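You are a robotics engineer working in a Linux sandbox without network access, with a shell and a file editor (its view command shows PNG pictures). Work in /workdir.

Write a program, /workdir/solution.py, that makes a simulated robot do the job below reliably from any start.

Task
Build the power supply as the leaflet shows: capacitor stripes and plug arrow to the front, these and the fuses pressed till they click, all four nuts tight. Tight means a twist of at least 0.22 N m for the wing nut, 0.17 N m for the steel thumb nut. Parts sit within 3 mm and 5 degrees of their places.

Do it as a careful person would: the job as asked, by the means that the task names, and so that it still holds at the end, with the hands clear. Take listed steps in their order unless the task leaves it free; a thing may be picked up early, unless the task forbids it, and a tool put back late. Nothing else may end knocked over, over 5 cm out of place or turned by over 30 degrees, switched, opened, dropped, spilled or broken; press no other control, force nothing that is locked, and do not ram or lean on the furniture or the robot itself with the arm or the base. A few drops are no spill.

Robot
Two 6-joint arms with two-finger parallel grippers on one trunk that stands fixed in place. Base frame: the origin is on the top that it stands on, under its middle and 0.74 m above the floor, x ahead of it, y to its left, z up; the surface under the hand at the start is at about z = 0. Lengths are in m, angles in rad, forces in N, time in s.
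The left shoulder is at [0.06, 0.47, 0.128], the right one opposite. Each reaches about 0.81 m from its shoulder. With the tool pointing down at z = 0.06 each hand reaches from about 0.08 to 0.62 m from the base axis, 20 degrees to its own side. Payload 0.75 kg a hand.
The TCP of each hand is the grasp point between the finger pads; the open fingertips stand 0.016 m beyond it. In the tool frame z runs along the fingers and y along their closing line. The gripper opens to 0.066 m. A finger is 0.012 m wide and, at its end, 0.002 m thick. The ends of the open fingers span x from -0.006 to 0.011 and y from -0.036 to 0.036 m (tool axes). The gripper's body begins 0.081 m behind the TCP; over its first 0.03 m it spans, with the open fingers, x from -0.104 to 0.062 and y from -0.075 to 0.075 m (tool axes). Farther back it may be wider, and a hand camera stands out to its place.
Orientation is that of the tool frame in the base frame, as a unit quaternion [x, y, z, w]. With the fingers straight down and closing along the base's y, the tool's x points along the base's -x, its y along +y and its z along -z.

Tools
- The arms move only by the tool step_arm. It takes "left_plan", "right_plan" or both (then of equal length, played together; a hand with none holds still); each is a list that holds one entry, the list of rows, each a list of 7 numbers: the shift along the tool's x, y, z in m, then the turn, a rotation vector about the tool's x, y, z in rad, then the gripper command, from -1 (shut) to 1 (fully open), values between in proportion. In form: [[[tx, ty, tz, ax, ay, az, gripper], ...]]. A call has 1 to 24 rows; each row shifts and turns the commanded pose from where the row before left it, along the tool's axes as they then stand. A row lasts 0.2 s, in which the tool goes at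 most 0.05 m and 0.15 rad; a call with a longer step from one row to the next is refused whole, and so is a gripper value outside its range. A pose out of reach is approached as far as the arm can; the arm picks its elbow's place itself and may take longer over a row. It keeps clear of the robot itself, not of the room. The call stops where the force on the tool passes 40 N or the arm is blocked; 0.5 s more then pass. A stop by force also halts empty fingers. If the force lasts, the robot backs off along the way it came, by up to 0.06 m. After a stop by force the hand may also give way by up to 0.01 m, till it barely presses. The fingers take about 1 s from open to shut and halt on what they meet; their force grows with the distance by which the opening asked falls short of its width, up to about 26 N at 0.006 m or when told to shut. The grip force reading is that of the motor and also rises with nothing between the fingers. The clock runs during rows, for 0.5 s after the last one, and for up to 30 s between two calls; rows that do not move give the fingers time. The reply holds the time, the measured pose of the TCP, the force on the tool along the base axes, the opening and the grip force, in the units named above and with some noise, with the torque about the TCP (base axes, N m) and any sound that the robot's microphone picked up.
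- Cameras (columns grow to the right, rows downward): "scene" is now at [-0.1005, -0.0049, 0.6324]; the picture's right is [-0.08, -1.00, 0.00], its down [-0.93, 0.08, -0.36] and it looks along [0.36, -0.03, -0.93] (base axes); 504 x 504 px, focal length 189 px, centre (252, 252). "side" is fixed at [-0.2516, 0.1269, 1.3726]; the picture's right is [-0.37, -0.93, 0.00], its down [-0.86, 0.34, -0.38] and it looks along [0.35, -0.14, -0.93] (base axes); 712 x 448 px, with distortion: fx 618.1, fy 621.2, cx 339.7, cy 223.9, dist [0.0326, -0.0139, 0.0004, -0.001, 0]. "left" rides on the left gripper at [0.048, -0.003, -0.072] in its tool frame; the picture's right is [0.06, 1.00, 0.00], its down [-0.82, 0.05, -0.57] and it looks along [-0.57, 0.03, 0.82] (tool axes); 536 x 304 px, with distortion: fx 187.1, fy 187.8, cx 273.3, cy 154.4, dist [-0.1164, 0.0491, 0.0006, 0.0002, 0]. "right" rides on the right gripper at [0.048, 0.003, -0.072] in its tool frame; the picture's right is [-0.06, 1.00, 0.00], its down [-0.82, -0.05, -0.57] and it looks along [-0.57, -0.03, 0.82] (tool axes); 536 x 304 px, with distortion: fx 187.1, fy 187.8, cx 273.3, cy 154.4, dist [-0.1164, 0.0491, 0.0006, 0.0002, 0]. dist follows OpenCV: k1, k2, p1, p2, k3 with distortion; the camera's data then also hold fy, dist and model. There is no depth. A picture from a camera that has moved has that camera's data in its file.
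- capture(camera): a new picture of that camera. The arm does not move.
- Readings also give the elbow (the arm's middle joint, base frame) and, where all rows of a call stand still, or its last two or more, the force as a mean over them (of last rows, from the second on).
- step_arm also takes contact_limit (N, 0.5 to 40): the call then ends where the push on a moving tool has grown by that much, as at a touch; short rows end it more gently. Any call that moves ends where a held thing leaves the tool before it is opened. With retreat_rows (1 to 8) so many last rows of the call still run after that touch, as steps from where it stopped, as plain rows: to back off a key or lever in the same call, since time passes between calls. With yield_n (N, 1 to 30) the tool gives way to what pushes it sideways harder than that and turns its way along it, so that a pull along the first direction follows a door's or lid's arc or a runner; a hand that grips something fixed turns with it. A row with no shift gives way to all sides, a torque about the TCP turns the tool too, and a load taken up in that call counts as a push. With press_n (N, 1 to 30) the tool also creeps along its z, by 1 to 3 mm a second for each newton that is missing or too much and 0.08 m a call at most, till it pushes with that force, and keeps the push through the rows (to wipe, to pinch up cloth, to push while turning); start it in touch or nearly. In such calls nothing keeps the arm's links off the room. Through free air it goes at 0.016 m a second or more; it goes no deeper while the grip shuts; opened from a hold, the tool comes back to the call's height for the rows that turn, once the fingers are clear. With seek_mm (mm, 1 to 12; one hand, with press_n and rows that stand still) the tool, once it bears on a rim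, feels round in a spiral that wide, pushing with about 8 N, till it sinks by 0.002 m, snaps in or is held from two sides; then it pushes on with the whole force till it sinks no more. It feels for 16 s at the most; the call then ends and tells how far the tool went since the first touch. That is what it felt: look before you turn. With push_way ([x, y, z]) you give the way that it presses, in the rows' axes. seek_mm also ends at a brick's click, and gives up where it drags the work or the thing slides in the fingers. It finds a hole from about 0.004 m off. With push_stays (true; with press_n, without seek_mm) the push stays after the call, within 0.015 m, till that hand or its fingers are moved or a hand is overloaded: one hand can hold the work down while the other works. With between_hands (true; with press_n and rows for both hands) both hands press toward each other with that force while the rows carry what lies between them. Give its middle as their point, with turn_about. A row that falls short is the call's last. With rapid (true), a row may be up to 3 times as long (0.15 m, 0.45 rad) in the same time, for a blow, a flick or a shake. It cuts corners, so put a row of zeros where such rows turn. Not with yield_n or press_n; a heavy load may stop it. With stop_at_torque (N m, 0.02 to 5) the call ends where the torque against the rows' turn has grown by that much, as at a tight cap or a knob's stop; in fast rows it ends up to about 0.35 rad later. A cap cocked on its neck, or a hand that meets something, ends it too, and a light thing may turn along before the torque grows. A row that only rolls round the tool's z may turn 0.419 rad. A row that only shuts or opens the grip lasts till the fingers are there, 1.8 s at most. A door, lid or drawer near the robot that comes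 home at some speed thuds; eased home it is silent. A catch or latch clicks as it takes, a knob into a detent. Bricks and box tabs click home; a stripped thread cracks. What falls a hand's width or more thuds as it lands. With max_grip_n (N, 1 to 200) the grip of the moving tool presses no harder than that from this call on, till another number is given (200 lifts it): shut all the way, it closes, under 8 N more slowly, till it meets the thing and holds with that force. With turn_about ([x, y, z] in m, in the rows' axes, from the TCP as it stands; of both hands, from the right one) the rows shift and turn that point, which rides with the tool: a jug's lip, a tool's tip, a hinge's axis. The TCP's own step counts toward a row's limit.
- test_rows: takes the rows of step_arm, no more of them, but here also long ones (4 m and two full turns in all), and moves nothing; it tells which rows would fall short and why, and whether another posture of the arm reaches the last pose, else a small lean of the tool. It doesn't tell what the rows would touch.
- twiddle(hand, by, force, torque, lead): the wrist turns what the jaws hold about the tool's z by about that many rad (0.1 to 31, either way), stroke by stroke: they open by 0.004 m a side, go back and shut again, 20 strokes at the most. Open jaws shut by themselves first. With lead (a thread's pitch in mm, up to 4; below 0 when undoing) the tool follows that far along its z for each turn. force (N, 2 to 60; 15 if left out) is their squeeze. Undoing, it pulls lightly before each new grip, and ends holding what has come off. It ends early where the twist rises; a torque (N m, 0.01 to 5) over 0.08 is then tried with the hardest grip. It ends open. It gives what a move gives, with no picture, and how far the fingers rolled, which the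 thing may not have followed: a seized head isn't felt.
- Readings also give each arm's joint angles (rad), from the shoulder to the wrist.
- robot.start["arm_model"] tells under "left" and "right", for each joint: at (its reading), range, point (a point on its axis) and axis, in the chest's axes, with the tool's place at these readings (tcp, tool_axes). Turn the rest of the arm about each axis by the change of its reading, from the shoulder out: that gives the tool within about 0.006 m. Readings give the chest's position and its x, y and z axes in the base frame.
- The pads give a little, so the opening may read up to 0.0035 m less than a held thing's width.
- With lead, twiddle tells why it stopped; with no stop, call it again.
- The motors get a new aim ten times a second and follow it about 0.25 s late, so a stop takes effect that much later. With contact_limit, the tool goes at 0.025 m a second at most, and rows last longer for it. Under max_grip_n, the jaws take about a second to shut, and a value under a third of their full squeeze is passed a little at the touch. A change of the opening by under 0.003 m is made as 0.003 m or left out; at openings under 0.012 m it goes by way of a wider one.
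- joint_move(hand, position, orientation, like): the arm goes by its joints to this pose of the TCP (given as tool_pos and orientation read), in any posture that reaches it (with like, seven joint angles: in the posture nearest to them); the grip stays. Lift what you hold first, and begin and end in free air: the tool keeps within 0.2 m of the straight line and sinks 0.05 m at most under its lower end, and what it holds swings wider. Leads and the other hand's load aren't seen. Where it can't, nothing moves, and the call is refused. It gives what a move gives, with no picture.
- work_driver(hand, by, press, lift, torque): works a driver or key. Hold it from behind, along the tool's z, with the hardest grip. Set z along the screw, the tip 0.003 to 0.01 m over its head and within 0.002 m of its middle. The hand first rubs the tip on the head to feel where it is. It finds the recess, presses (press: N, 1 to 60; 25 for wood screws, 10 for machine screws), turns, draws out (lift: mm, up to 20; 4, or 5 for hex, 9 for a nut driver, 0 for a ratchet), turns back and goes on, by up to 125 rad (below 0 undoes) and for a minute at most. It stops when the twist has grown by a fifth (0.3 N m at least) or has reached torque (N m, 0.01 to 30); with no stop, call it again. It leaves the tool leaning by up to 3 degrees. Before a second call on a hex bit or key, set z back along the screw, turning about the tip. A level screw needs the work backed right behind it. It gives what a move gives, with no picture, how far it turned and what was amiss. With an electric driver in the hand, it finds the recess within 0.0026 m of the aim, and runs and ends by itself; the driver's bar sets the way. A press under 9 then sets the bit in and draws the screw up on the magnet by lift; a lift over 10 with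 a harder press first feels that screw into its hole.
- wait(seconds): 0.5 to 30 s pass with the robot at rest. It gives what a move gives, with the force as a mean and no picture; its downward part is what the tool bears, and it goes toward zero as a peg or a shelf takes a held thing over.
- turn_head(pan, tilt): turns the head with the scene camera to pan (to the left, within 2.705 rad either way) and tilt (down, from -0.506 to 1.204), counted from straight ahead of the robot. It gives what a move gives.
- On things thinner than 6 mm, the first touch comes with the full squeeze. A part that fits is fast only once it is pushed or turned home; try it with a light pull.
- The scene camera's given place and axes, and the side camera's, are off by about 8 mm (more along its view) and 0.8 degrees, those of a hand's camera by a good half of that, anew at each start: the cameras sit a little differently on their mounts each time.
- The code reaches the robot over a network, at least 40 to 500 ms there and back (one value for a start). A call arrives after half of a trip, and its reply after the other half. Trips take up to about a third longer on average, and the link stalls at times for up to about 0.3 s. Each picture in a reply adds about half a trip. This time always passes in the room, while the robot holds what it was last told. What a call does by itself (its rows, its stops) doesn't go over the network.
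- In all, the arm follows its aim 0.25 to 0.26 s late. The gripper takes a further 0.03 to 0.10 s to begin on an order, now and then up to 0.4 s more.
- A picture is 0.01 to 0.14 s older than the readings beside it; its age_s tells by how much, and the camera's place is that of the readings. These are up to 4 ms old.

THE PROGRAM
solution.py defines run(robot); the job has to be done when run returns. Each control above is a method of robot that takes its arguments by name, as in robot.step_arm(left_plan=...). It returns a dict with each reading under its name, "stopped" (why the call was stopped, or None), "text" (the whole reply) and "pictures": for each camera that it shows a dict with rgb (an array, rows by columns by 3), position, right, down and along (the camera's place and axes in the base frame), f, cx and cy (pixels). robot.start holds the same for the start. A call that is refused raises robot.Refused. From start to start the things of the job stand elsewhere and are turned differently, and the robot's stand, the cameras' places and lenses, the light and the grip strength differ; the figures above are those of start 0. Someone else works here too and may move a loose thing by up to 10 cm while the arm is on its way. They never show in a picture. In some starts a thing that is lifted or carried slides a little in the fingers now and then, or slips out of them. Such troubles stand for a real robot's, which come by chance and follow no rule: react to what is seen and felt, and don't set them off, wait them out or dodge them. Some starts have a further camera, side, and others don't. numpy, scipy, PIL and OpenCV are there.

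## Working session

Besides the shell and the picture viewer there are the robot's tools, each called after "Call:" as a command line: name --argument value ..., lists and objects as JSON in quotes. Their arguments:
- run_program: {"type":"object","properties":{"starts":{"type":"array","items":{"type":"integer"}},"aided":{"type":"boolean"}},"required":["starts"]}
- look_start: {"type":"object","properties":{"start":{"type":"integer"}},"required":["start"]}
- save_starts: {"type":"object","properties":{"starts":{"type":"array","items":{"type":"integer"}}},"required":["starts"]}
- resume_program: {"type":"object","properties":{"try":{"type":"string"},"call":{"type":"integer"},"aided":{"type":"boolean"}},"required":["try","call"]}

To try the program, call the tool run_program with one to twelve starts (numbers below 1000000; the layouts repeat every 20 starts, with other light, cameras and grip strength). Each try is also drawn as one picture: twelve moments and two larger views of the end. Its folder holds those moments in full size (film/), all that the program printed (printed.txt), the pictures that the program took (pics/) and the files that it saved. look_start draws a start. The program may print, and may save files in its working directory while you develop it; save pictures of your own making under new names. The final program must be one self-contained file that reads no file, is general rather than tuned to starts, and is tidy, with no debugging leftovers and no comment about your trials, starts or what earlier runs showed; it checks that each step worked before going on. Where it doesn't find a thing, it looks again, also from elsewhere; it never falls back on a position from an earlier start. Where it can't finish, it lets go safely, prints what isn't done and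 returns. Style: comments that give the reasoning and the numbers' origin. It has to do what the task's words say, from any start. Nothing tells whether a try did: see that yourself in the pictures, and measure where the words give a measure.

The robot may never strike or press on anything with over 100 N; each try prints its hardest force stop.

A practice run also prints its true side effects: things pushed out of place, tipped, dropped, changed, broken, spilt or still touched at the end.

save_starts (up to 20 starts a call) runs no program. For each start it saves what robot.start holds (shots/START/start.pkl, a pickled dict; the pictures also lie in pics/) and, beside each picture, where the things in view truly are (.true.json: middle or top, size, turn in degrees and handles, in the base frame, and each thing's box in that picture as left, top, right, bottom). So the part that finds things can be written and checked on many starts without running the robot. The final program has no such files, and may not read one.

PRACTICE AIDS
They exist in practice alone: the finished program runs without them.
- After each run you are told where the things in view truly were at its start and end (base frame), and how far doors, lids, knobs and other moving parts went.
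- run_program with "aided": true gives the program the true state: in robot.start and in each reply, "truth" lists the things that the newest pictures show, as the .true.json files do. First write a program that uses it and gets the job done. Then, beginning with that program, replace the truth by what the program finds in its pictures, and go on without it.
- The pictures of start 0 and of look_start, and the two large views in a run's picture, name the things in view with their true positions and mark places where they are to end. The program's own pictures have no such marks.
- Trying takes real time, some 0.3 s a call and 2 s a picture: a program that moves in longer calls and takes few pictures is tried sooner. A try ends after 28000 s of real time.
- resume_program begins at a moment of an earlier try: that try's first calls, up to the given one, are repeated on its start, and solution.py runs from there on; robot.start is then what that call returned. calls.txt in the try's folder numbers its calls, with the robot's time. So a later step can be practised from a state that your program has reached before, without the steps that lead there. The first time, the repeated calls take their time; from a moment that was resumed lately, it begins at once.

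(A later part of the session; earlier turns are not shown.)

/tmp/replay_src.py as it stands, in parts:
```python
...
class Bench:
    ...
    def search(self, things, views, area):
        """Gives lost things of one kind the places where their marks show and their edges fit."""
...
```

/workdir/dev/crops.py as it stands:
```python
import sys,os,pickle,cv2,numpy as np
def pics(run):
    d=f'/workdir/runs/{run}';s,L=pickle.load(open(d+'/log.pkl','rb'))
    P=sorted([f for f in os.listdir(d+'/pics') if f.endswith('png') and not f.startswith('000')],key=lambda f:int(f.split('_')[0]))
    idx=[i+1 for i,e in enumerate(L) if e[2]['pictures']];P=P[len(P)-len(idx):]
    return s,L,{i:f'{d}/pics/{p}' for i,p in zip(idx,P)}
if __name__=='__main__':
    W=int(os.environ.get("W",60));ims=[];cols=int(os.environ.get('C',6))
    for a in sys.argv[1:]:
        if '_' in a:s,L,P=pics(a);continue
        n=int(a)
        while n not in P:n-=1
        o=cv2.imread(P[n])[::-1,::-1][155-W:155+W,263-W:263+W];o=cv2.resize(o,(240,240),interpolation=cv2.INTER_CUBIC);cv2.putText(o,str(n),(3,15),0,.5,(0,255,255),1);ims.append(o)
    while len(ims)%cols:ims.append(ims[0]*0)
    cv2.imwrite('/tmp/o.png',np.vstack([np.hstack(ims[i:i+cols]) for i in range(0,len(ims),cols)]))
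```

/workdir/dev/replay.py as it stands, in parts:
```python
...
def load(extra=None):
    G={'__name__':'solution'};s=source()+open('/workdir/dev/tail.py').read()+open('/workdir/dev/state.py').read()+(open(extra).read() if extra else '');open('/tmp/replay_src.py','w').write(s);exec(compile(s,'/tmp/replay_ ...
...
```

View /tmp/o.png

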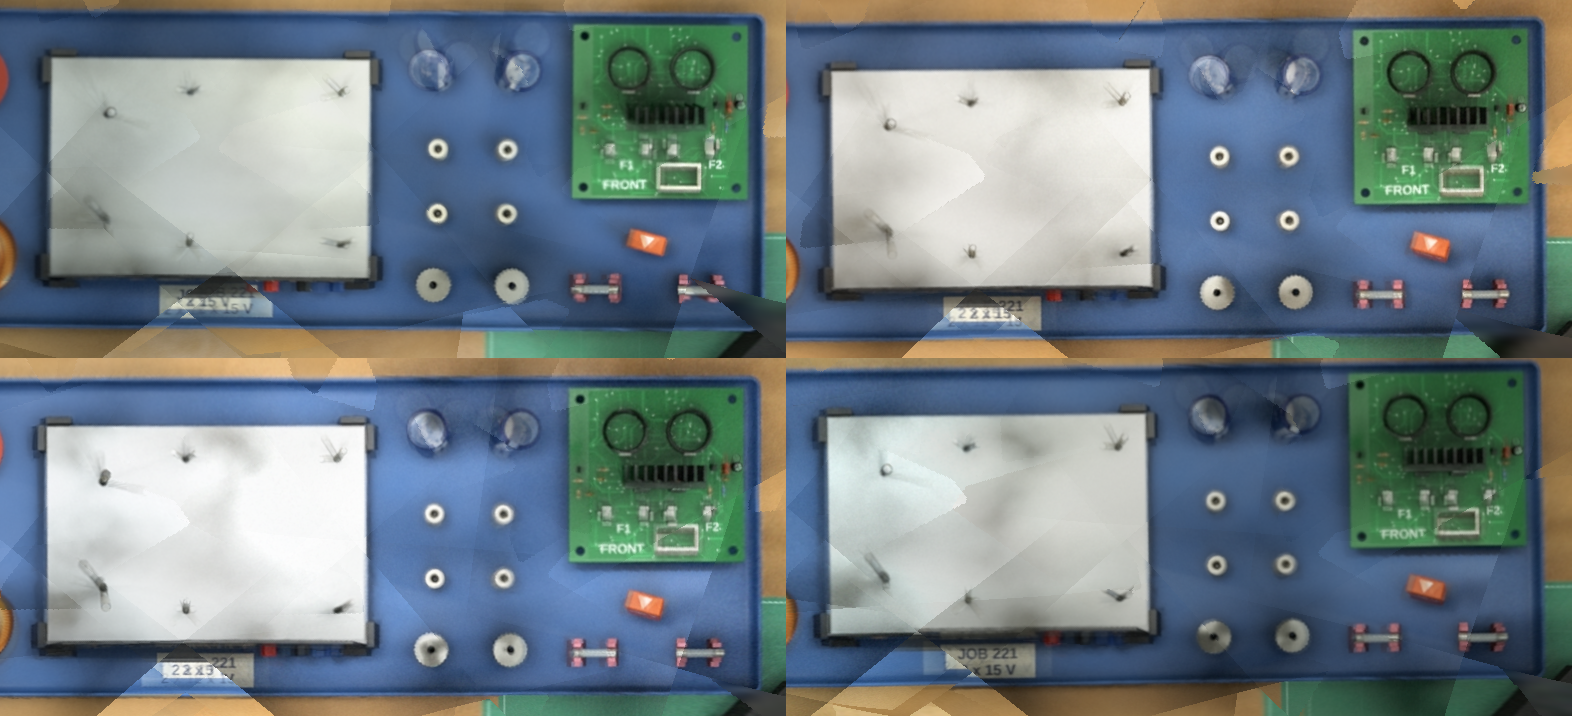

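```bash
cd /workdir && python3 - <<'E'
import re,glob
for f in sorted(glob.glob('runs/01[123]*/said.txt')):
    kind='';out=''
    for l in open(f):
        m=re.search(r'\] over (\D+) \[',l)
        if m and m[1]!=kind:kind=m[1];out+='\n  '+kind+': '
        m=re.search(r'\] (lower|nut|in) (\S+) \[([^\]]*)\] \[([^\]]*)\]',l)
        if m:
            g=float(m[2]);e=[float(x) for x in m[3].split()];F=float(m[4].split()[2]);h=e[2]+(g if m[1]=='lower' else 0)
            if h-g>1.7:out+=f'{h:.1f}({e[0]:.1f},{e[1]:.1f}) '
        if 'released' in l:out+='| '
    print(f,out)
E
```

```text
runs/011_start2/said.txt 
runs/012_start2/said.txt 
  spacer: 22.0(1.5,0.7) 1.0(0.6,0.3) | | 26.1(-0.2,0.4) | | 
runs/012_start3/said.txt 
  spacer: | | 22.0(1.0,-1.5) 21.6(-1.3,0.0) 23.9(-0.2,0.6) 24.1(0.1,-1.0) 24.4(0.5,-0.4) 24.8(0.3,0.1) | | 
  board: | 
  thumb nut: | 
runs/013_start2/said.txt 
  pad: | | 
  transformer: 2.2(0.1,0.2) | 26.9(1.0,-1.0) 23.4(0.2,0.4) 26.8(0.3,-1.3) 23.5(-0.2,-0.9) 21.7(0.1,-1.3) 25.0(0.8,-0.3) 27.9(0.2,-0.9) | 
  clamp disc: 5.5(1.0,-0.2) 5.6(0.9,-0.4) 5.7(1.0,-0.3) 5.9(0.9,-0.1) 5.8(0.9,0.0) 6.2(0.6,-0.4) | 
runs/013_start3/said.txt 
  pad: | | 
  transformer: | 29.0(-0.1,-0.9) 26.7(-0.6,-0.2) 24.6(-0.4,-0.2) 16.0(0.1,-0.1) 10.4(-0.1,0.1) 8.9(-0.2,0.2) 6.3(0.7,-0.3) 10.2(0.2,-0.8) 9.6(-0.3,-0.1) | 
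  clamp disc: 5.6(-0.1,-0.7) 5.4(0.0,-0.3) 5.3(0.6,-0.3) 5.1(0.5,-0.0) 5.2(0.2,-0.6) 5.0(0.1,-0.6) | | 
  wing nut: 5.8(0.5,0.3) 5.7(0.5,0.3) | 5.6(-0.3,0.8) 5.6(-0.3,0.8) | 
  spacer: | | 17.6(-0.2,0.5) 17.7(-0.3,0.5) 21.1(-0.1,1.0) 11.5(0.3,0.7) | | 
  board: | 
  thumb nut: 6.6(0.1,-0.4) | | 
  fuse: 6.2(-0.4,-0.6) | 2.8(-0.2,-0.1) | 
  capacitor: | | 
  plug: 3.0(0.6,-0.0) | 
runs/013_start5/said.txt 
  pad: 13.9(0.2,0.9) | | 
  transformer: | | 
  clamp disc: | 4.8(0.6,-0.2) | 
  wing nut: 6.0(0.4,-0.0) 5.8(0.4,-0.1) | 10.1(0.4,-1.1) 8.1(0.5,-1.4) 6.8(0.5,-1.6) | 
  spacer: | | 19.8(0.7,0.0) 11.3(0.1,0.5) | | 
  board: | 
  thumb nut: 5.2(0.5,-0.2) | 7.2(0.1,1.2) | 
  fuse: | 6.4(0.5,1.1) | 
  capacitor: | | 
  plug: 5.2(-0.0,0.0) | 
```

```bash
cd /workdir && export OMP_NUM_THREADS=1 OPENBLAS_NUM_THREADS=1; python3 - <<'E'
import pickle,collections
for run in('013_start3','013_start5'):
    S=pickle.load(open(f'states/{run}.pkl','rb'));N=sorted(S)
    for j in (0,1):print(run,S[N[0]]['things'][j]['kind'],''.join({True:'+',False:'F',None:'.'}[S[n]['out'][j]] for n in N))
    c=collections.defaultdict(lambda:[0,0])
    for n in N:
        for j,(t,o) in enumerate(zip(S[n]['things'],S[n]['out'])):
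            if o is not None and not t['holder']:c[t['kind'],abs(t['pose'][1,3]+15)<112][int(o)]+=1
    print({k[0]+'*'*int(k[1]):v for k,v in c.items()})
E
grep -h "heard" runs/013_start[35]/said.txt | cut -c1-80
```

```text
013_start3 chassis +....+++++++++++++++++++++++....++++++++.....+++++++++.....+++++++++++++++++++++++++.....+++++++++++++++++++++++++++++++++++++++++++++++++++++++.....F..++...F++++++++++++++++.F+++++++++++++.....+++++F....+++++.....+++++++++++++++.....++F++
013_start3 board .........................................................................................................+++++....++..+++++++..+.......++++++...++++++++++....++++++++++++++....+++++++++++++.....+++++F....+++++.....+++++++F+++++++.....+++++
{'chassis*': [5, 181], 'pad': [0, 14], 'clamp disc': [5, 26], 'wing nut': [2, 61], 'transformer': [0, 21], 'pad*': [1, 30], 'transformer*': [24, 161], 'clamp disc*': [78, 61], 'wing nut*': [66, 12], 'board': [0, 24], 'capacitor': [3, 70], 'spacer': [0, 41], 'thumb nut': [1, 43], 'spacer*': [22, 8], 'plug': [0, 29], 'fuse': [1, 34], 'board*': [2, 58], 'thumb nut*': [20, 23], 'fuse*': [10, 26], 'capacitor*': [0, 19], 'plug*': [0, 2]}
013_start5 chassis .....+++++++++++++.....+++++++++++++.....++++.....++++++..+++++++++++++++++.....++++++++++++++++++++++++++++++++++++++++++++....F+F+FF..F++++++++++++++F..F+++++++++++++.....+++++.....++++++...++++++++++++++++.....+++++
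013_start5 board .....................................................................................+++.+....++++++++++++++......++..+++.+++++++++++...+++++++++++++++....+++++++++++++.....+++++.....+++++.....+++++++++++++++.....+++++
{'pad': [0, 12], 'clamp disc': [6, 20], 'chassis*': [7, 158], 'transformer': [0, 22], 'pad*': [1, 31], 'wing nut': [0, 39], 'transformer*': [15, 151], 'clamp disc*': [52, 78], 'wing nut*': [45, 7], 'board': [0, 27], 'plug': [0, 28], 'thumb nut': [0, 43], 'capacitor': [3, 76], 'spacer': [0, 41], 'fuse': [3, 36], 'spacer*': [32, 4], 'board*': [0, 60], 'thumb nut*': [19, 29], 'fuse*': [1, 36], 'capacitor*': [0, 16], 'plug*': [0, 2]}
[825 1261s]    >> heard: snap
[911 1377s]    >> heard: snap
[950 1429s]    >> heard: snap
[1005 1501s]    >> heard: snap
[714 1048s]    >> heard: snap
[772 1124s]    >> heard: snap
[815 1181s]    >> heard: snap
[844 1216s]    >> heard: snap
[886 1269s]    >> heard: snap
```

```bash
cd /workdir && export OMP_NUM_THREADS=1; awk -F'[][ ]' '$2>=816 && $2<=842 || $2>=858 && $2<=884' runs/013_start3/said.txt | cut -c1-110; sed -i 's/\[155-W:155+W/[Y0-W:Y0+W/; s/ims=\[\];cols/Y0=int(os.environ.get("Y",155));ims=[];cols/' dev/crops.py; Y=180 W=55 python3 dev/crops.py 013_start3 816 822 828 831 841 849 858 862 864 868 873 883
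```

```text
[816 1250s] hold True 5.0 [ 1.36  0.14 12.76] [-0.48  0.18 -0.19]
[817 1252s] in 7 [-0.38 -0.63  6.8 ] [-0.7 -0.6  3.5]
[818 1253s] in 4 [-0.42 -0.55  6.23] [-1.6 -3.8  5.4]
[819 1255s] push 5 [-0.33 -0.36  5.97] [-1.63 -3.56  6.98]
[821 1257s] push 10 [-0.34 -0.11  4.14] [ 0.25 -0.61 11.21]
[823 1259s] push 15 [-0.34 -0.1   3.98] [ 0.77  1.98 17.03]
[825 1261s]    >> heard: snap
[825 1261s] push 20 [-0.3  -0.39  1.82] [-1.47 -3.37 19.62]
[830 1266s] released True [0.29 0.03 0.13]
[834 1273s] tips 0 [-0.23 -0.07  3.18] [-0.34 -1.12  7.34]
[835 1274s] tips 10 [-0.24 -0.2   3.19] [ 0.96  3.03 11.31]
[836 1276s] tips 18 [-0.2  -0.09  3.07] [ 0.55  2.57 22.06]
[837 1277s] tips 26 [-0.3  -0.08  3.07] [ 0.82  2.7  31.74]
[840 1281s] end True [ 0.21 -0.06  0.29]
[840 1281s] ===== fuse
[858 1306s] hold True 5.0 [ 0.63 -0.23 18.32] [0.71 0.51 0.03]
[859 1308s] in 7 [ 0.31 -0.73  6.89] [ 2.5  4.4 -1.4]
[860 1310s] in 4 [ 0.23 -0.62  4.28] [0.5 1.  1.2]
[861 1311s] in 1 [-0.22 -0.15  2.81] [ 0.  -0.2  3.7]
[862 1313s] push 5 [-0.02  0.17  1.31] [0.97 2.23 8.85]
[864 1315s] push 10 [-0.06  0.2   0.9 ] [-0.38  0.82 10.84]
[866 1316s] push 15 [ 0.24  0.42 -1.57] [ 1.76  4.69 11.75]
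[868 1319s] push 20 [ 0.22  0.45 -1.58] [ 4.37  9.91 12.5 ]
[873 1324s] released True [0.32 0.08 0.18]
[877 1331s] tips 0 [ 0.4  -0.64  5.97] [-1.92 -4.64  3.6 ]
[878 1332s] tips 10 [ 0.28 -0.48  5.78] [-1.56 -4.51 13.47]
[879 1334s] tips 18 [ 0.17 -0.46  5.74] [ 1.76  3.28 22.8 ]
[880 1335s] tips 26 [ 0.17 -0.49  5.69] [ 0.22  0.31 24.86]
[883 1339s] end False [0.35 0.07 0.2 ]
[883 1339s] ===== capacitor
```

View /tmp/o.png

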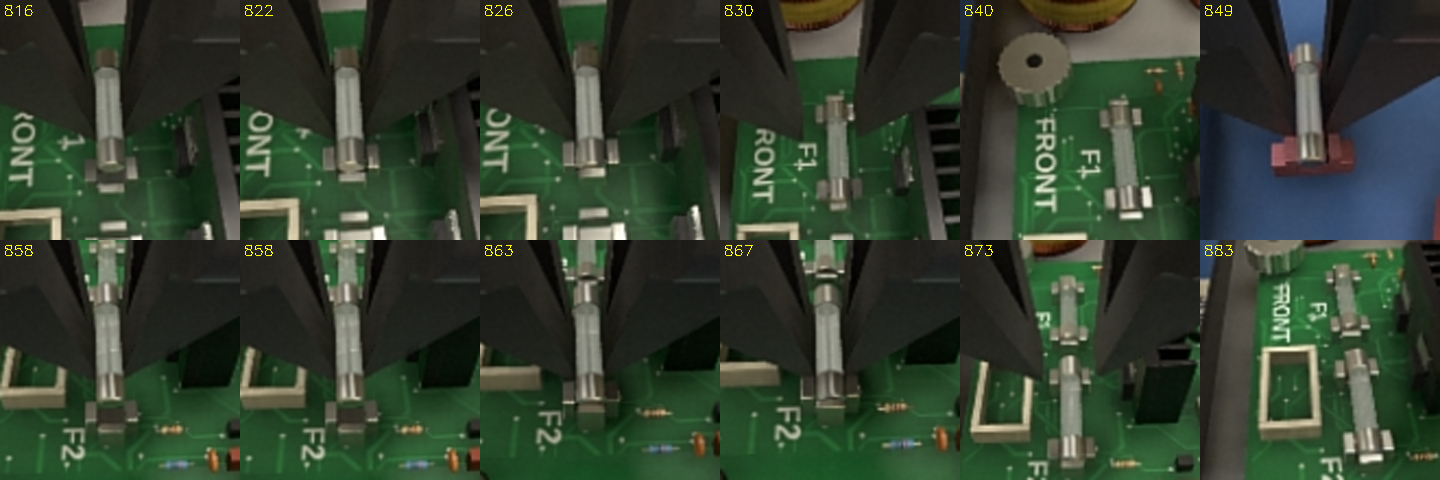

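```bash
cd /workdir && wc -l src/*.py dev/*.py && cat src/a_base.py src/b_shape.py
```

```text
   62 src/a_base.py
   68 src/b_shape.py
  211 src/c_kinds.py
   83 src/d_view.py
  236 src/e_arm.py
  252 src/f_world.py
  111 src/g_bench.py
  172 src/h_hands.py
    3 src/z_run.py
  157 dev/ba.py
   33 dev/base0.py
    9 dev/build.py
    7 dev/calls.py
   15 dev/crops.py
   55 dev/geofit.py
   39 dev/joints.py
   28 dev/kin0.py
   14 dev/mont.py
   19 dev/off.py
   18 dev/ortho.py
   42 dev/replay.py
   10 dev/snap.py
    9 dev/speed.py
   12 dev/state.py
   22 dev/surv.py
   33 dev/tail.py
 1720 total
import cv2
import numpy as np
from scipy.spatial.transform import Rotation

# ---------------------------------------------------------------------------------------------
# Poses. Lengths are in mm throughout; only the calls to the robot are in m.
# ---------------------------------------------------------------------------------------------
X, Y, Z = np.eye(3)
DOWN = np.diag([-1.0, 1.0, -1.0])  # fingers straight down, closing along the base's y


class Failed(Exception):
    """A step that could not be brought to its end."""


def turn(vector):
    return cv2.Rodrigues(np.asarray(vector, float))[0]


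def turn_of(matrix):
    return Rotation.from_matrix(matrix).as_rotvec()


def pose(place=(0, 0, 0), axes=np.eye(3)):
    result = np.eye(4)
    result[:3, :3], result[:3, 3] = axes, place
    return result


def inverse(frame):
    return pose(-frame[:3, 3] @ frame[:3, :3], frame[:3, :3].T)


def carry(frame, points):
    """Points given in a frame, in the frame's parent."""
    return np.asarray(points, float) @ frame[:3, :3].T + frame[:3, 3]


def nudged(frame, step):
    """The frame shifted and turned by six numbers along its own axes."""
    return frame @ pose(step[:3], turn(step[3:]))


def heading(frame):
    return np.arctan2(frame[1, 0], frame[0, 0])


def wrapped(angle, period=2 * np.pi):
    return (angle + period / 2) % period - period / 2


def length(vectors):
    return np.linalg.norm(vectors, axis=-1)


def unit(vectors):
    return vectors / (length(vectors)[..., None] + 1e-12)


def dot(a, b):
    return (a * b).sum(-1)


# ---------------------------------------------------------------------------------------------
# What the parts look like.
# ---------------------------------------------------------------------------------------------
# A cue weighs log red, green and blue, so that it does not depend on the exposure. It falls
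# from the inner side of an edge to the outer one.
LIGHT = np.array([0.34, 0.33, 0.33])
WARM = np.array([1.0, 0.0, -1.0])  # anything against the blue tray
RED = np.array([1.0, -1.0, 0.0])
GREEN = np.array([-0.3, 1.0, -0.7])
YELLOW = np.array([-0.2, 1.0, -0.8])
ANY, FAR, NEAR = 0, -1, 1  # an edge counts always, or only on the side away from / toward the camera


class Shape:
    """A kind of thing in its own frame (z up): edges to measure it by, solids that hide and block."""

    def __init__(self):
        self.edges = np.zeros((0, 15))  # point, tangent, outward, cue, rod radius, side, curve number
        self.solids = np.zeros((0, 7))  # middle, half sizes, 1 for an upright cylinder / 0 for a box
        self.curves = 0

    def _curve(self, points, tangent, outward, cue, radius, side):
        rows = np.zeros((len(points), 15))
        rows[:, :3], rows[:, 3:6], rows[:, 6:9] = points, tangent, outward
        rows[:, 9:] = *cue, radius, side, self.curves
        self.edges = np.vstack([self.edges, rows])
        self.curves += 1

    def line(self, a, b, outward, cue, side=ANY, radius=0.0):
        span = np.subtract(b, a, dtype=float)
        points = np.linspace(a, b, int(3 + length(span) / 4))
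        self._curve(points, unit(span), outward, cue, radius, side)

    def rod(self, a, b, radius, cue):
        """The two outlines of a cylinder, which move round it with the view."""
        self.line(a, b, 0, cue, radius=radius)
        self.line(b, a, 0, cue, radius=radius)

    def ring(self, middle, radius, cue, side=ANY):
        angle = np.linspace(0, 2 * np.pi, int(14 + 1.5 * radius), endpoint=False)
        outward = np.c_[np.cos(angle), np.sin(angle), 0 * angle]
        self._curve(middle + radius * outward, np.cross(Z, outward), outward, cue, 0, side)

    def frame(self, middle, half_x, half_y, cue, side=ANY, corner=1.5):
        """A level rectangle, without so many mm at each corner."""
        for out, along, reach, half in ((X, Y, half_x, half_y), (Y, X, half_y, half_x)):
            for sign in (1, -1):
                centre, run = middle + sign * reach * out, (half - corner) * along
                self.line(centre - run, centre + run, sign * out, cue, side)

    def box(self, x, y, half_x, half_y, low, high, is_round=0):
        row = x, y, (low + high) / 2, half_x, half_y, (high - low) / 2, is_round
        self.solids = np.vstack([self.solids, row])

    def drum(self, x, y, radius, low, high):
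        self.box(x, y, radius, radius, low, high, 1)

    def seen_from(self, eye):
        """The edge points, their outward directions and which of them count from this eye."""
        point, tangent, outward = self.edges[:, :3], self.edges[:, 3:6], self.edges[:, 6:9]
        radius, side = self.edges[:, 12:13], self.edges[:, 13]
        across = np.cross(tangent, eye - point)
        outward = np.where(radius > 0, unit(across), outward)
        grazing = np.sqrt(np.maximum(1 - (radius / (length(across)[:, None] + 1e-9)) ** 2, 0.1))
        point = point + outward * radius / grazing
        return point, outward, side * dot(eye - point, outward) >= 0
```

```bash
cd /workdir && cat src/c_kinds.py src/d_view.py
```

```text
class Kind(Shape):
    """A shape with what is needed to find it and to take it.

    count    how many the leaflet lists
    rests    heights of its origin over the tray's floor: on its holder, if it has one, and off it
    radius   of a circle round it, seen from above
    period   the turn about z after which it looks the same (0 if it is round)
    width    what the fingers span; they close along its y
    tips     the height in its frame down to which the fingertips go
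    face     the height of the face that it is searched by
    marks    (cue, region, other region, contrast): the cue is that much higher in the first region
    """

    def __init__(self, name, count, rests, radius, period, width, tips, face, marks):
        super().__init__()
        self.name, self.count, self.rests, self.radius, self.period = name, count, rests, radius, period
        self.width, self.tips, self.face, self.marks = width, tips, face, marks


def band(inner, outer):
    return lambda x, y: (np.hypot(x, y) >= inner) & (np.hypot(x, y) <= outer)


def patch(half_x, half_y, *middles):
    return lambda x, y: np.any([(abs(x - a) <= half_x) & (abs(y - b) <= half_y) for a, b in middles], 0)


# All dimensions below are the kit's own, measured by fitting these edges to close pictures. The
# contrasts are typical ones; a search accepts about half of them.
FLOOR = 5.0  # the tray's floor over the table
BOLTS = [(-37, 72), (37, 72)]  # on the chassis, whose origin is the middle of its plate's top
BOLT_TOP = 40.7
BOARD_PLACE = np.array([0.0, -39.0, 14.0])
CORNERS = [(-53, 53), (53, -53), (53, 53), (-53, -53)]  # the board's holes; the first two get the nuts
STUD_TOPS = [24.0, 24.0, 20.5, 20.5]
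BOARD_TOP = 1.8  # on the board, whose origin is the middle of its underside
FUSE_CLIPS = [(-27, 22), (-27, -22)]
CAPACITOR_RINGS = [(30, 22), (30, -22)]
PLUG_SOCKET = (-48, -14)


def chassis_kind():
    sides, middle = patch(60, 6, (0, 126), (0, -126)), patch(60, 8, (0, 98), (0, -98))
    kind = Kind("chassis", 1, [9], 140, np.pi, 0, 0, 0, [
        (WARM, middle, sides, 0.7),
        (WARM, patch(6, 90, (64, 0)), patch(5, 90, (90, 0)), 0.7),
        (LIGHT, patch(60, 100, (0, 0)), sides, 0.5)])
    kind.line((76.6, -88, 0), (76.6, 88, 0), X, WARM, FAR)
    kind.line((-76.6, -105, 0), (-76.6, 105, 0), -X, LIGHT, FAR)
    kind.line((-76.5, -105, 20.4), (-76.5, 105, 20.4), -X, LIGHT, NEAR)  # the front panel's top
    for sign in (1, -1):
        kind.line((-55, sign * 111.6, 0), (55, sign * 111.6, 0), sign * Y, WARM, FAR)
        kind.line((-55, sign * 112, 0), (55, sign * 112, 0), sign * Y, LIGHT, NEAR)
    posts = [(x, y, BOLT_TOP, 2.75) for x, y in BOLTS]
    posts += [(x, y + BOARD_PLACE[1], top, 2.35) for (x, y), top in zip(CORNERS, STUD_TOPS)]
    for x, y, top, radius in posts:
        kind.rod((x, y, 2), (x, y, top - 4), radius, -LIGHT)
        kind.drum(x, y, radius, 0, top)
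    kind.box(0, 0, 76.6, 111.6, -9, 0)
    kind.box(-78, 0, 1.5, 112, -9, 20.4)
    return kind


def board_kind():
    kind = Kind("board", 1, [10, 0], 87, 2 * np.pi, 48, 13, BOARD_TOP, [
        (GREEN, patch(4, 45, (55, 0), (-55, 0)), patch(2, 45, (66, 0), (-66, 0)), 0.5),
        (GREEN, patch(45, 4, (0, 55), (0, -55)), patch(45, 2, (0, 66), (0, -66)), 0.5),
        (LIGHT, patch(18, 36, (-38, 0)), patch(18, 36, (30, 0)), 0.4)])
    kind.frame(1.9 * Z, 60.8, 60.8, GREEN, FAR, 4)
    kind.frame(1.0 * Z, 60.8, 60.8, GREEN, NEAR, 4)
    for x, y in CORNERS:
        kind.ring(np.array([x, y, 1.6]), 3.1, -GREEN)
    socket = np.array([*PLUG_SOCKET, 8.8])
    kind.frame(socket, 8.8, 14.8, LIGHT)
    kind.frame(socket, 6.4, 12.4, -LIGHT)
    kind.box(*PLUG_SOCKET, 8.8, 14.8, 0, 8.8)
    for x, y in CAPACITOR_RINGS:
        kind.ring(np.array([x, y, 6.3]), 15.2, -GREEN, FAR)
        kind.drum(x, y, 15.2, 0, 6.3)
    for x, y in FUSE_CLIPS:
        for end in (y - 12.5, y + 12.5):
            kind.box(x, end, 6.5, 3, 0, 9.6)
            for sign in (1, -1):
                kind.line((x + sign * 6.5, end - 2, 9.6), (x + sign * 6.5, end + 2, 9.6), sign * X, -GREEN, FAR)
    kind.box(0, 0, 60.8, 60.8, 1, BOARD_TOP)
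    kind.box(0, 0, 7, 24, 0, 32)  # the heat sink, by which it is carried
    return kind


def washer_kind(name, radius, cue, contrast):
    outside = band(radius + 2, radius + 6)
    kind = Kind(name, 2, [9, 0], radius, 0, 2 * radius, -4, 3, [
        (cue, band(radius - 6, radius - 2), outside, contrast),
        (cue, band(6, 11), outside, contrast)])
    kind.ring(2.9 * Z, radius, cue, FAR)
    kind.ring(2.0 * Z, radius, cue, NEAR)
    kind.ring(2.9 * Z, 3.5, -cue, NEAR)
    kind.drum(0, 0, radius - 0.5, 0, 2.9)
    return kind


def transformer_kind():
    kind = Kind("transformer", 2, [0], 29, 0, 58, 7, 27, [
        (RED, band(16, 24), band(5, 11), 0.7),
        (RED, band(16, 24), band(36, 42), 1.0)])
    kind.ring(27.1 * Z, 3.66, -LIGHT)
    kind.ring(27.1 * Z, 12.9, -WARM)
    kind.ring(25.7 * Z, 27.6, WARM, FAR)
    kind.ring(20.1 * Z, 29.1, RED, NEAR)  # copper over the yellow band
    kind.drum(0, 0, 29, 0, 20)
    kind.drum(0, 0, 25, 0, 25.7)
    return kind


def wing_nut_kind():
    """Its wings lie along its x. It is taken by the hub: fingers that slide off the wings' ends undo it."""
    tray = patch(8, 3, (0, 12), (0, -12))
    kind = Kind("wing nut", 2, [0], 17, np.pi, 13.6, 3, 9, [
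        (LIGHT, band(3.8, 6), band(0, 2.2), 1.0),
        (WARM, band(3.8, 6), tray, 0.6),
        (WARM, patch(4, 1.5, (12, 0), (-12, 0)), tray, 0.35)])
    kind.ring(8.9 * Z, 3.03, -LIGHT)
    kind.ring(8.9 * Z, 6.8, WARM, FAR)
    for end in (1, -1):
        for sign in (1, -1):
            kind.line((end * 8, sign * 1.45, 10.5), (end * 11, sign * 1.45, 15.5), sign * Y, WARM)
            kind.line((end * 12, sign * 1.45, 16.7), (end * 15, sign * 1.45, 16.7), sign * Y, WARM)
        kind.box(end * 14.3, 0, 2.7, 1.45, 9, 16.7)
        kind.box(end * 9, 0, 2.7, 1.45, 3, 10)
    kind.drum(0, 0, 6.8, 0, 8.9)
    return kind


def spacer_kind():
    kind = Kind("spacer", 4, [0], 6.5, 0, 13, 2.5, 14, [
        (LIGHT, band(3.5, 5.7), band(0, 2), 1.0),
        (LIGHT, band(3.5, 5.7), band(8, 11), 0.6)])
    kind.ring(14 * Z, 2.8, -LIGHT)
    kind.ring(14 * Z, 6.55, WARM, FAR)
    kind.ring(0.2 * Z, 6.55, WARM, NEAR)
    kind.drum(0, 0, 6.5, 0, 14)
    return kind


def thumb_nut_kind():
    kind = Kind("thumb nut", 2, [0], 12, 0, 24, 3, 14, [
        (LIGHT, band(4, 10), band(0, 1.8), 1.0),
        (WARM, band(8, 10.5), band(14, 18), 0.6)])
    kind.ring(14 * Z, 2.52, -LIGHT)
    kind.ring(14 * Z, 11.6, WARM)
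    kind.drum(0, 0, 11.6, 0, 14)
    return kind


def fuse_kind():
    glass, beside = patch(8, 2, (0, 0)), patch(7, 1.5, (0, 6), (0, -6))
    kind = Kind("fuse", 2, [11, 3], 16, np.pi, 6, -3, 1, [
        (LIGHT, glass, beside, 0.45),
        (WARM, glass, beside, 0.5),
        (LIGHT, patch(2, 2, (13, 0), (-13, 0)), patch(2, 2, (20, 0), (-20, 0)), 0.5)])
    kind.rod((-15, 0, 0), (15, 0, 0), 2.8, LIGHT)
    for sign in (1, -1):
        kind.line((sign * 15.9, -1.2, 2.8), (sign * 15.9, 1.2, 2.8), sign * X, LIGHT)
    kind.box(0, 0, 15.9, 2, -3, 2)
    return kind


def capacitor_kind():
    """Its stripe is on its -x side, so it is the right way round when it lies along the board's axes."""
    kind = Kind("capacitor", 2, [0], 12.5, 2 * np.pi, 25, 24, 40, [
        (LIGHT, band(0, 8.5), band(10.5, 12.2), 0.7),
        (WARM, band(0, 8.5), band(10.5, 12.2), 0.6),
        (LIGHT, patch(1, 2.5, (-11, 0)), band(10.5, 12.2), 0.6)])
    kind.ring(40 * Z, 9.65, LIGHT)
    kind.ring(39.5 * Z, 12.3, -LIGHT, FAR)
    kind.rod((0, 0, 9), (0, 0, 37), 12.3, -LIGHT)
    for sign in (1, -1):
        kind.line((-11.2, sign * 5.45, 9), (-11.2, sign * 5.45, 35), sign * Y, WARM)
    kind.drum(0, 0, 12.3, 0, 39.5)
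    return kind


def plug_kind():
    """Its arrow points along its -x."""
    body = patch(4, 2, (0, 8.5), (0, -8.5))
    kind = Kind("plug", 1, [0], 13.5, 2 * np.pi, 24, 10, 22, [
        (RED, body, band(19, 23), 1.0),
        (RED, body, patch(2, 1.5, (1, 0)), 0.6),
        (RED, patch(1, 1, (-3, 3.2), (-3, -3.2)), patch(1, 1, (2.7, 3), (2.7, -3)), 0.45)])
    kind.frame(22 * Z, 5.7, 11.75, RED, FAR)
    kind.frame(0.4 * Z, 5.7, 11.75, RED, NEAR)
    arrow = np.array([[-4.5, 0, 22], [3.85, -5, 22], [3.85, 5, 22]])
    for a, b in zip(arrow, np.roll(arrow, -1, 0)):
        kind.line(a + 0.15 * (b - a), b - 0.15 * (b - a), unit(np.cross(b - a, Z)), -RED)
    kind.box(0, 0, 5.7, 11.75, 0, 22)
    return kind


CHASSIS, BOARD, TRANSFORMER = chassis_kind(), board_kind(), transformer_kind()
PAD, DISC = washer_kind("pad", 26, RED, 1.2), washer_kind("clamp disc", 23, YELLOW, 0.9)
WING_NUT, THUMB_NUT, SPACER = wing_nut_kind(), thumb_nut_kind(), spacer_kind()
FUSE, CAPACITOR, PLUG = fuse_kind(), capacitor_kind(), plug_kind()
# The most telling kinds are searched first, and their places are then ruled out for the others.
LOOSE_KINDS = [BOARD, TRANSFORMER, PAD, DISC, PLUG, THUMB_NUT, CAPACITOR, WING_NUT, SPACER, FUSE]

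# A finger as its hand's camera sees it, in the tool's frame with y counted from its inner face.
FINGER_OUTLINE = np.array([[-34, 9, -66], [-19.7, 5.3, -30.7], [-1.8, 0.4, 17.1], [6.6, 1.5, 18.2],
                           [14.3, 17.8, -18], [20.5, 25, -36], [22, 90, -36], [-34, 90, -66]])
TIP = 16.0  # the fingertips stand so far beyond the TCP


# ---------------------------------------------------------------------------------------------
# Pictures.
# ---------------------------------------------------------------------------------------------
class View:
    """One picture with its lens; a hand's picture also keeps the arm's state."""

    def __init__(self, picture, arm=None):
        self.rgb = picture["rgb"].astype(np.float32)
        self.focal = np.array([picture["f"], picture.get("fy", picture["f"])])
        self.centre = np.array([picture["cx"], picture["cy"]]) - 0.5  # pixel middles are whole numbers
        self.bend = picture.get("dist", np.zeros(5))
        axes = np.array([picture["right"], picture["down"], picture["along"]]).T
        self.told = pose(1000 * np.asarray(picture["position"]), turn(turn_of(axes)))
        self.arm, self.fingers = arm, None
        if arm:
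            self.joints, self.opening = arm.joints, arm.opening

    def locate(self):
        """Takes the joints from the camera's told place, which is newer than the last readings."""
        self.joints = self.arm.solve(self.told @ inverse(self.arm.told_mount), self.joints, true=False)
        self.fingers = None

    def pixels(self, points):
        """Where points of the camera's frame lie in the picture (OpenCV's lens model)."""
        k1, k2, p1, p2, k3 = self.bend
        depth = np.maximum(points[..., 2], 1.0)
        x, y = points[..., 0] / depth, points[..., 1] / depth
        r = x * x + y * y
        gain = 1 + r * (k1 + r * (k2 + r * k3))
        bent = [x * gain + 2 * p1 * x * y + p2 * (r + 2 * x * x), y * gain + p1 * (r + 2 * y * y) + 2 * p2 * x * y]
        return np.stack(bent, -1) * self.focal + self.centre

    def colours(self, pixels):
        grid = np.clip(pixels, -9, 9999).astype(np.float32)
        return np.maximum(cv2.remap(self.rgb, grid, None, cv2.INTER_CUBIC, borderMode=cv2.BORDER_REPLICATE), 0)

    @staticmethod
    def _cell(points):
        """A cell of a 900 x 600 raster without lens bend, in which the fingers' edges are straight."""
        return np.round(points[..., :2] / np.maximum(points[..., 2:], 1.0) * 200 + (450, 300)).astype(np.int32)

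    def shows(self, points, pixels):
        """Which points of the camera's frame are inside the picture and clear of the fingers."""
        size = np.array(self.rgb.shape[1::-1])
        clear = (points[..., 2] > 15) & (pixels > 3).all(-1) & (pixels < size - 4).all(-1)
        if self.arm:
            if self.fingers is None:
                self.fingers = np.zeros((600, 900), np.uint8)
                for sign in (1, -1):
                    outline = (FINGER_OUTLINE + Y * self.opening / 2) * (1, sign, 1)
                    corners = [self._cell(carry(inverse(self.arm.mount()), outline))]
                    cv2.fillPoly(self.fingers, corners, 1)
                    cv2.polylines(self.fingers, corners, True, 1, 5)  # the blur reaches 2 px farther
            cell = np.clip(self._cell(points), 0, (899, 599))
            clear &= self.fingers[cell[..., 1], cell[..., 0]] == 0
        return clear

    def edge_offsets(self, pixels, normals, cues, reach):
        """Per point, how far along its normal the edge with its cue lies, and whether there is one."""
        steps = np.arange(-reach - 2.5, reach + 2.51, 0.5)
        strip = self.colours(pixels[:, None] + normals[:, None] * steps[:, None])
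        cue = dot(np.log(strip + 12), cues[:, None])  # 12 grey levels keep the grain of black in bounds
        fall = cue[:, 3:-7] - cue[:, 7:-3]
        sharp = length(strip[:, 4:-6] - strip[:, 6:-4])
        merit = np.maximum(fall, 0) * np.sqrt(sharp) * np.exp(-0.5 * (steps[5:-5] / reach) ** 2)
        best, each = merit.argmax(1), np.arange(len(pixels))
        # To a fraction of a pixel: the centroid of the slope of the colour that changes there.
        near = strip[each[:, None], best[:, None] + np.arange(1, 10)]
        slope = dot(near[:, :-2] - near[:, 2:], unit(near[:, 2] - near[:, 6])[:, None])
        weight = np.maximum(slope - 0.4 * slope.max(1, keepdims=True), 0) + 1e-9
        offset = steps[best + 5] + weight @ np.arange(-1.5, 1.6, 0.5) / weight.sum(1)
        return offset, (fall[each, best] > 0.09) & (slope.max(1) > 7)

    def edge_strengths(self, pixels, normals):
        """Per point, from -1 to 1, how much more the colour changes along its normal than across it.

        This needs no cue, so it also serves where the background is unknown and metal mirrors it.
        """
        ways = np.stack([normals, normals[:, ::-1] * (1, -1)], 1)
        ahead, behind = (np.log(self.colours(pixels[:, None] + sign * 0.9 * ways) + 12) for sign in (1, -1))
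        along, across = length(ahead - behind).T
        return (along - across) / (along + across + 0.4)
```

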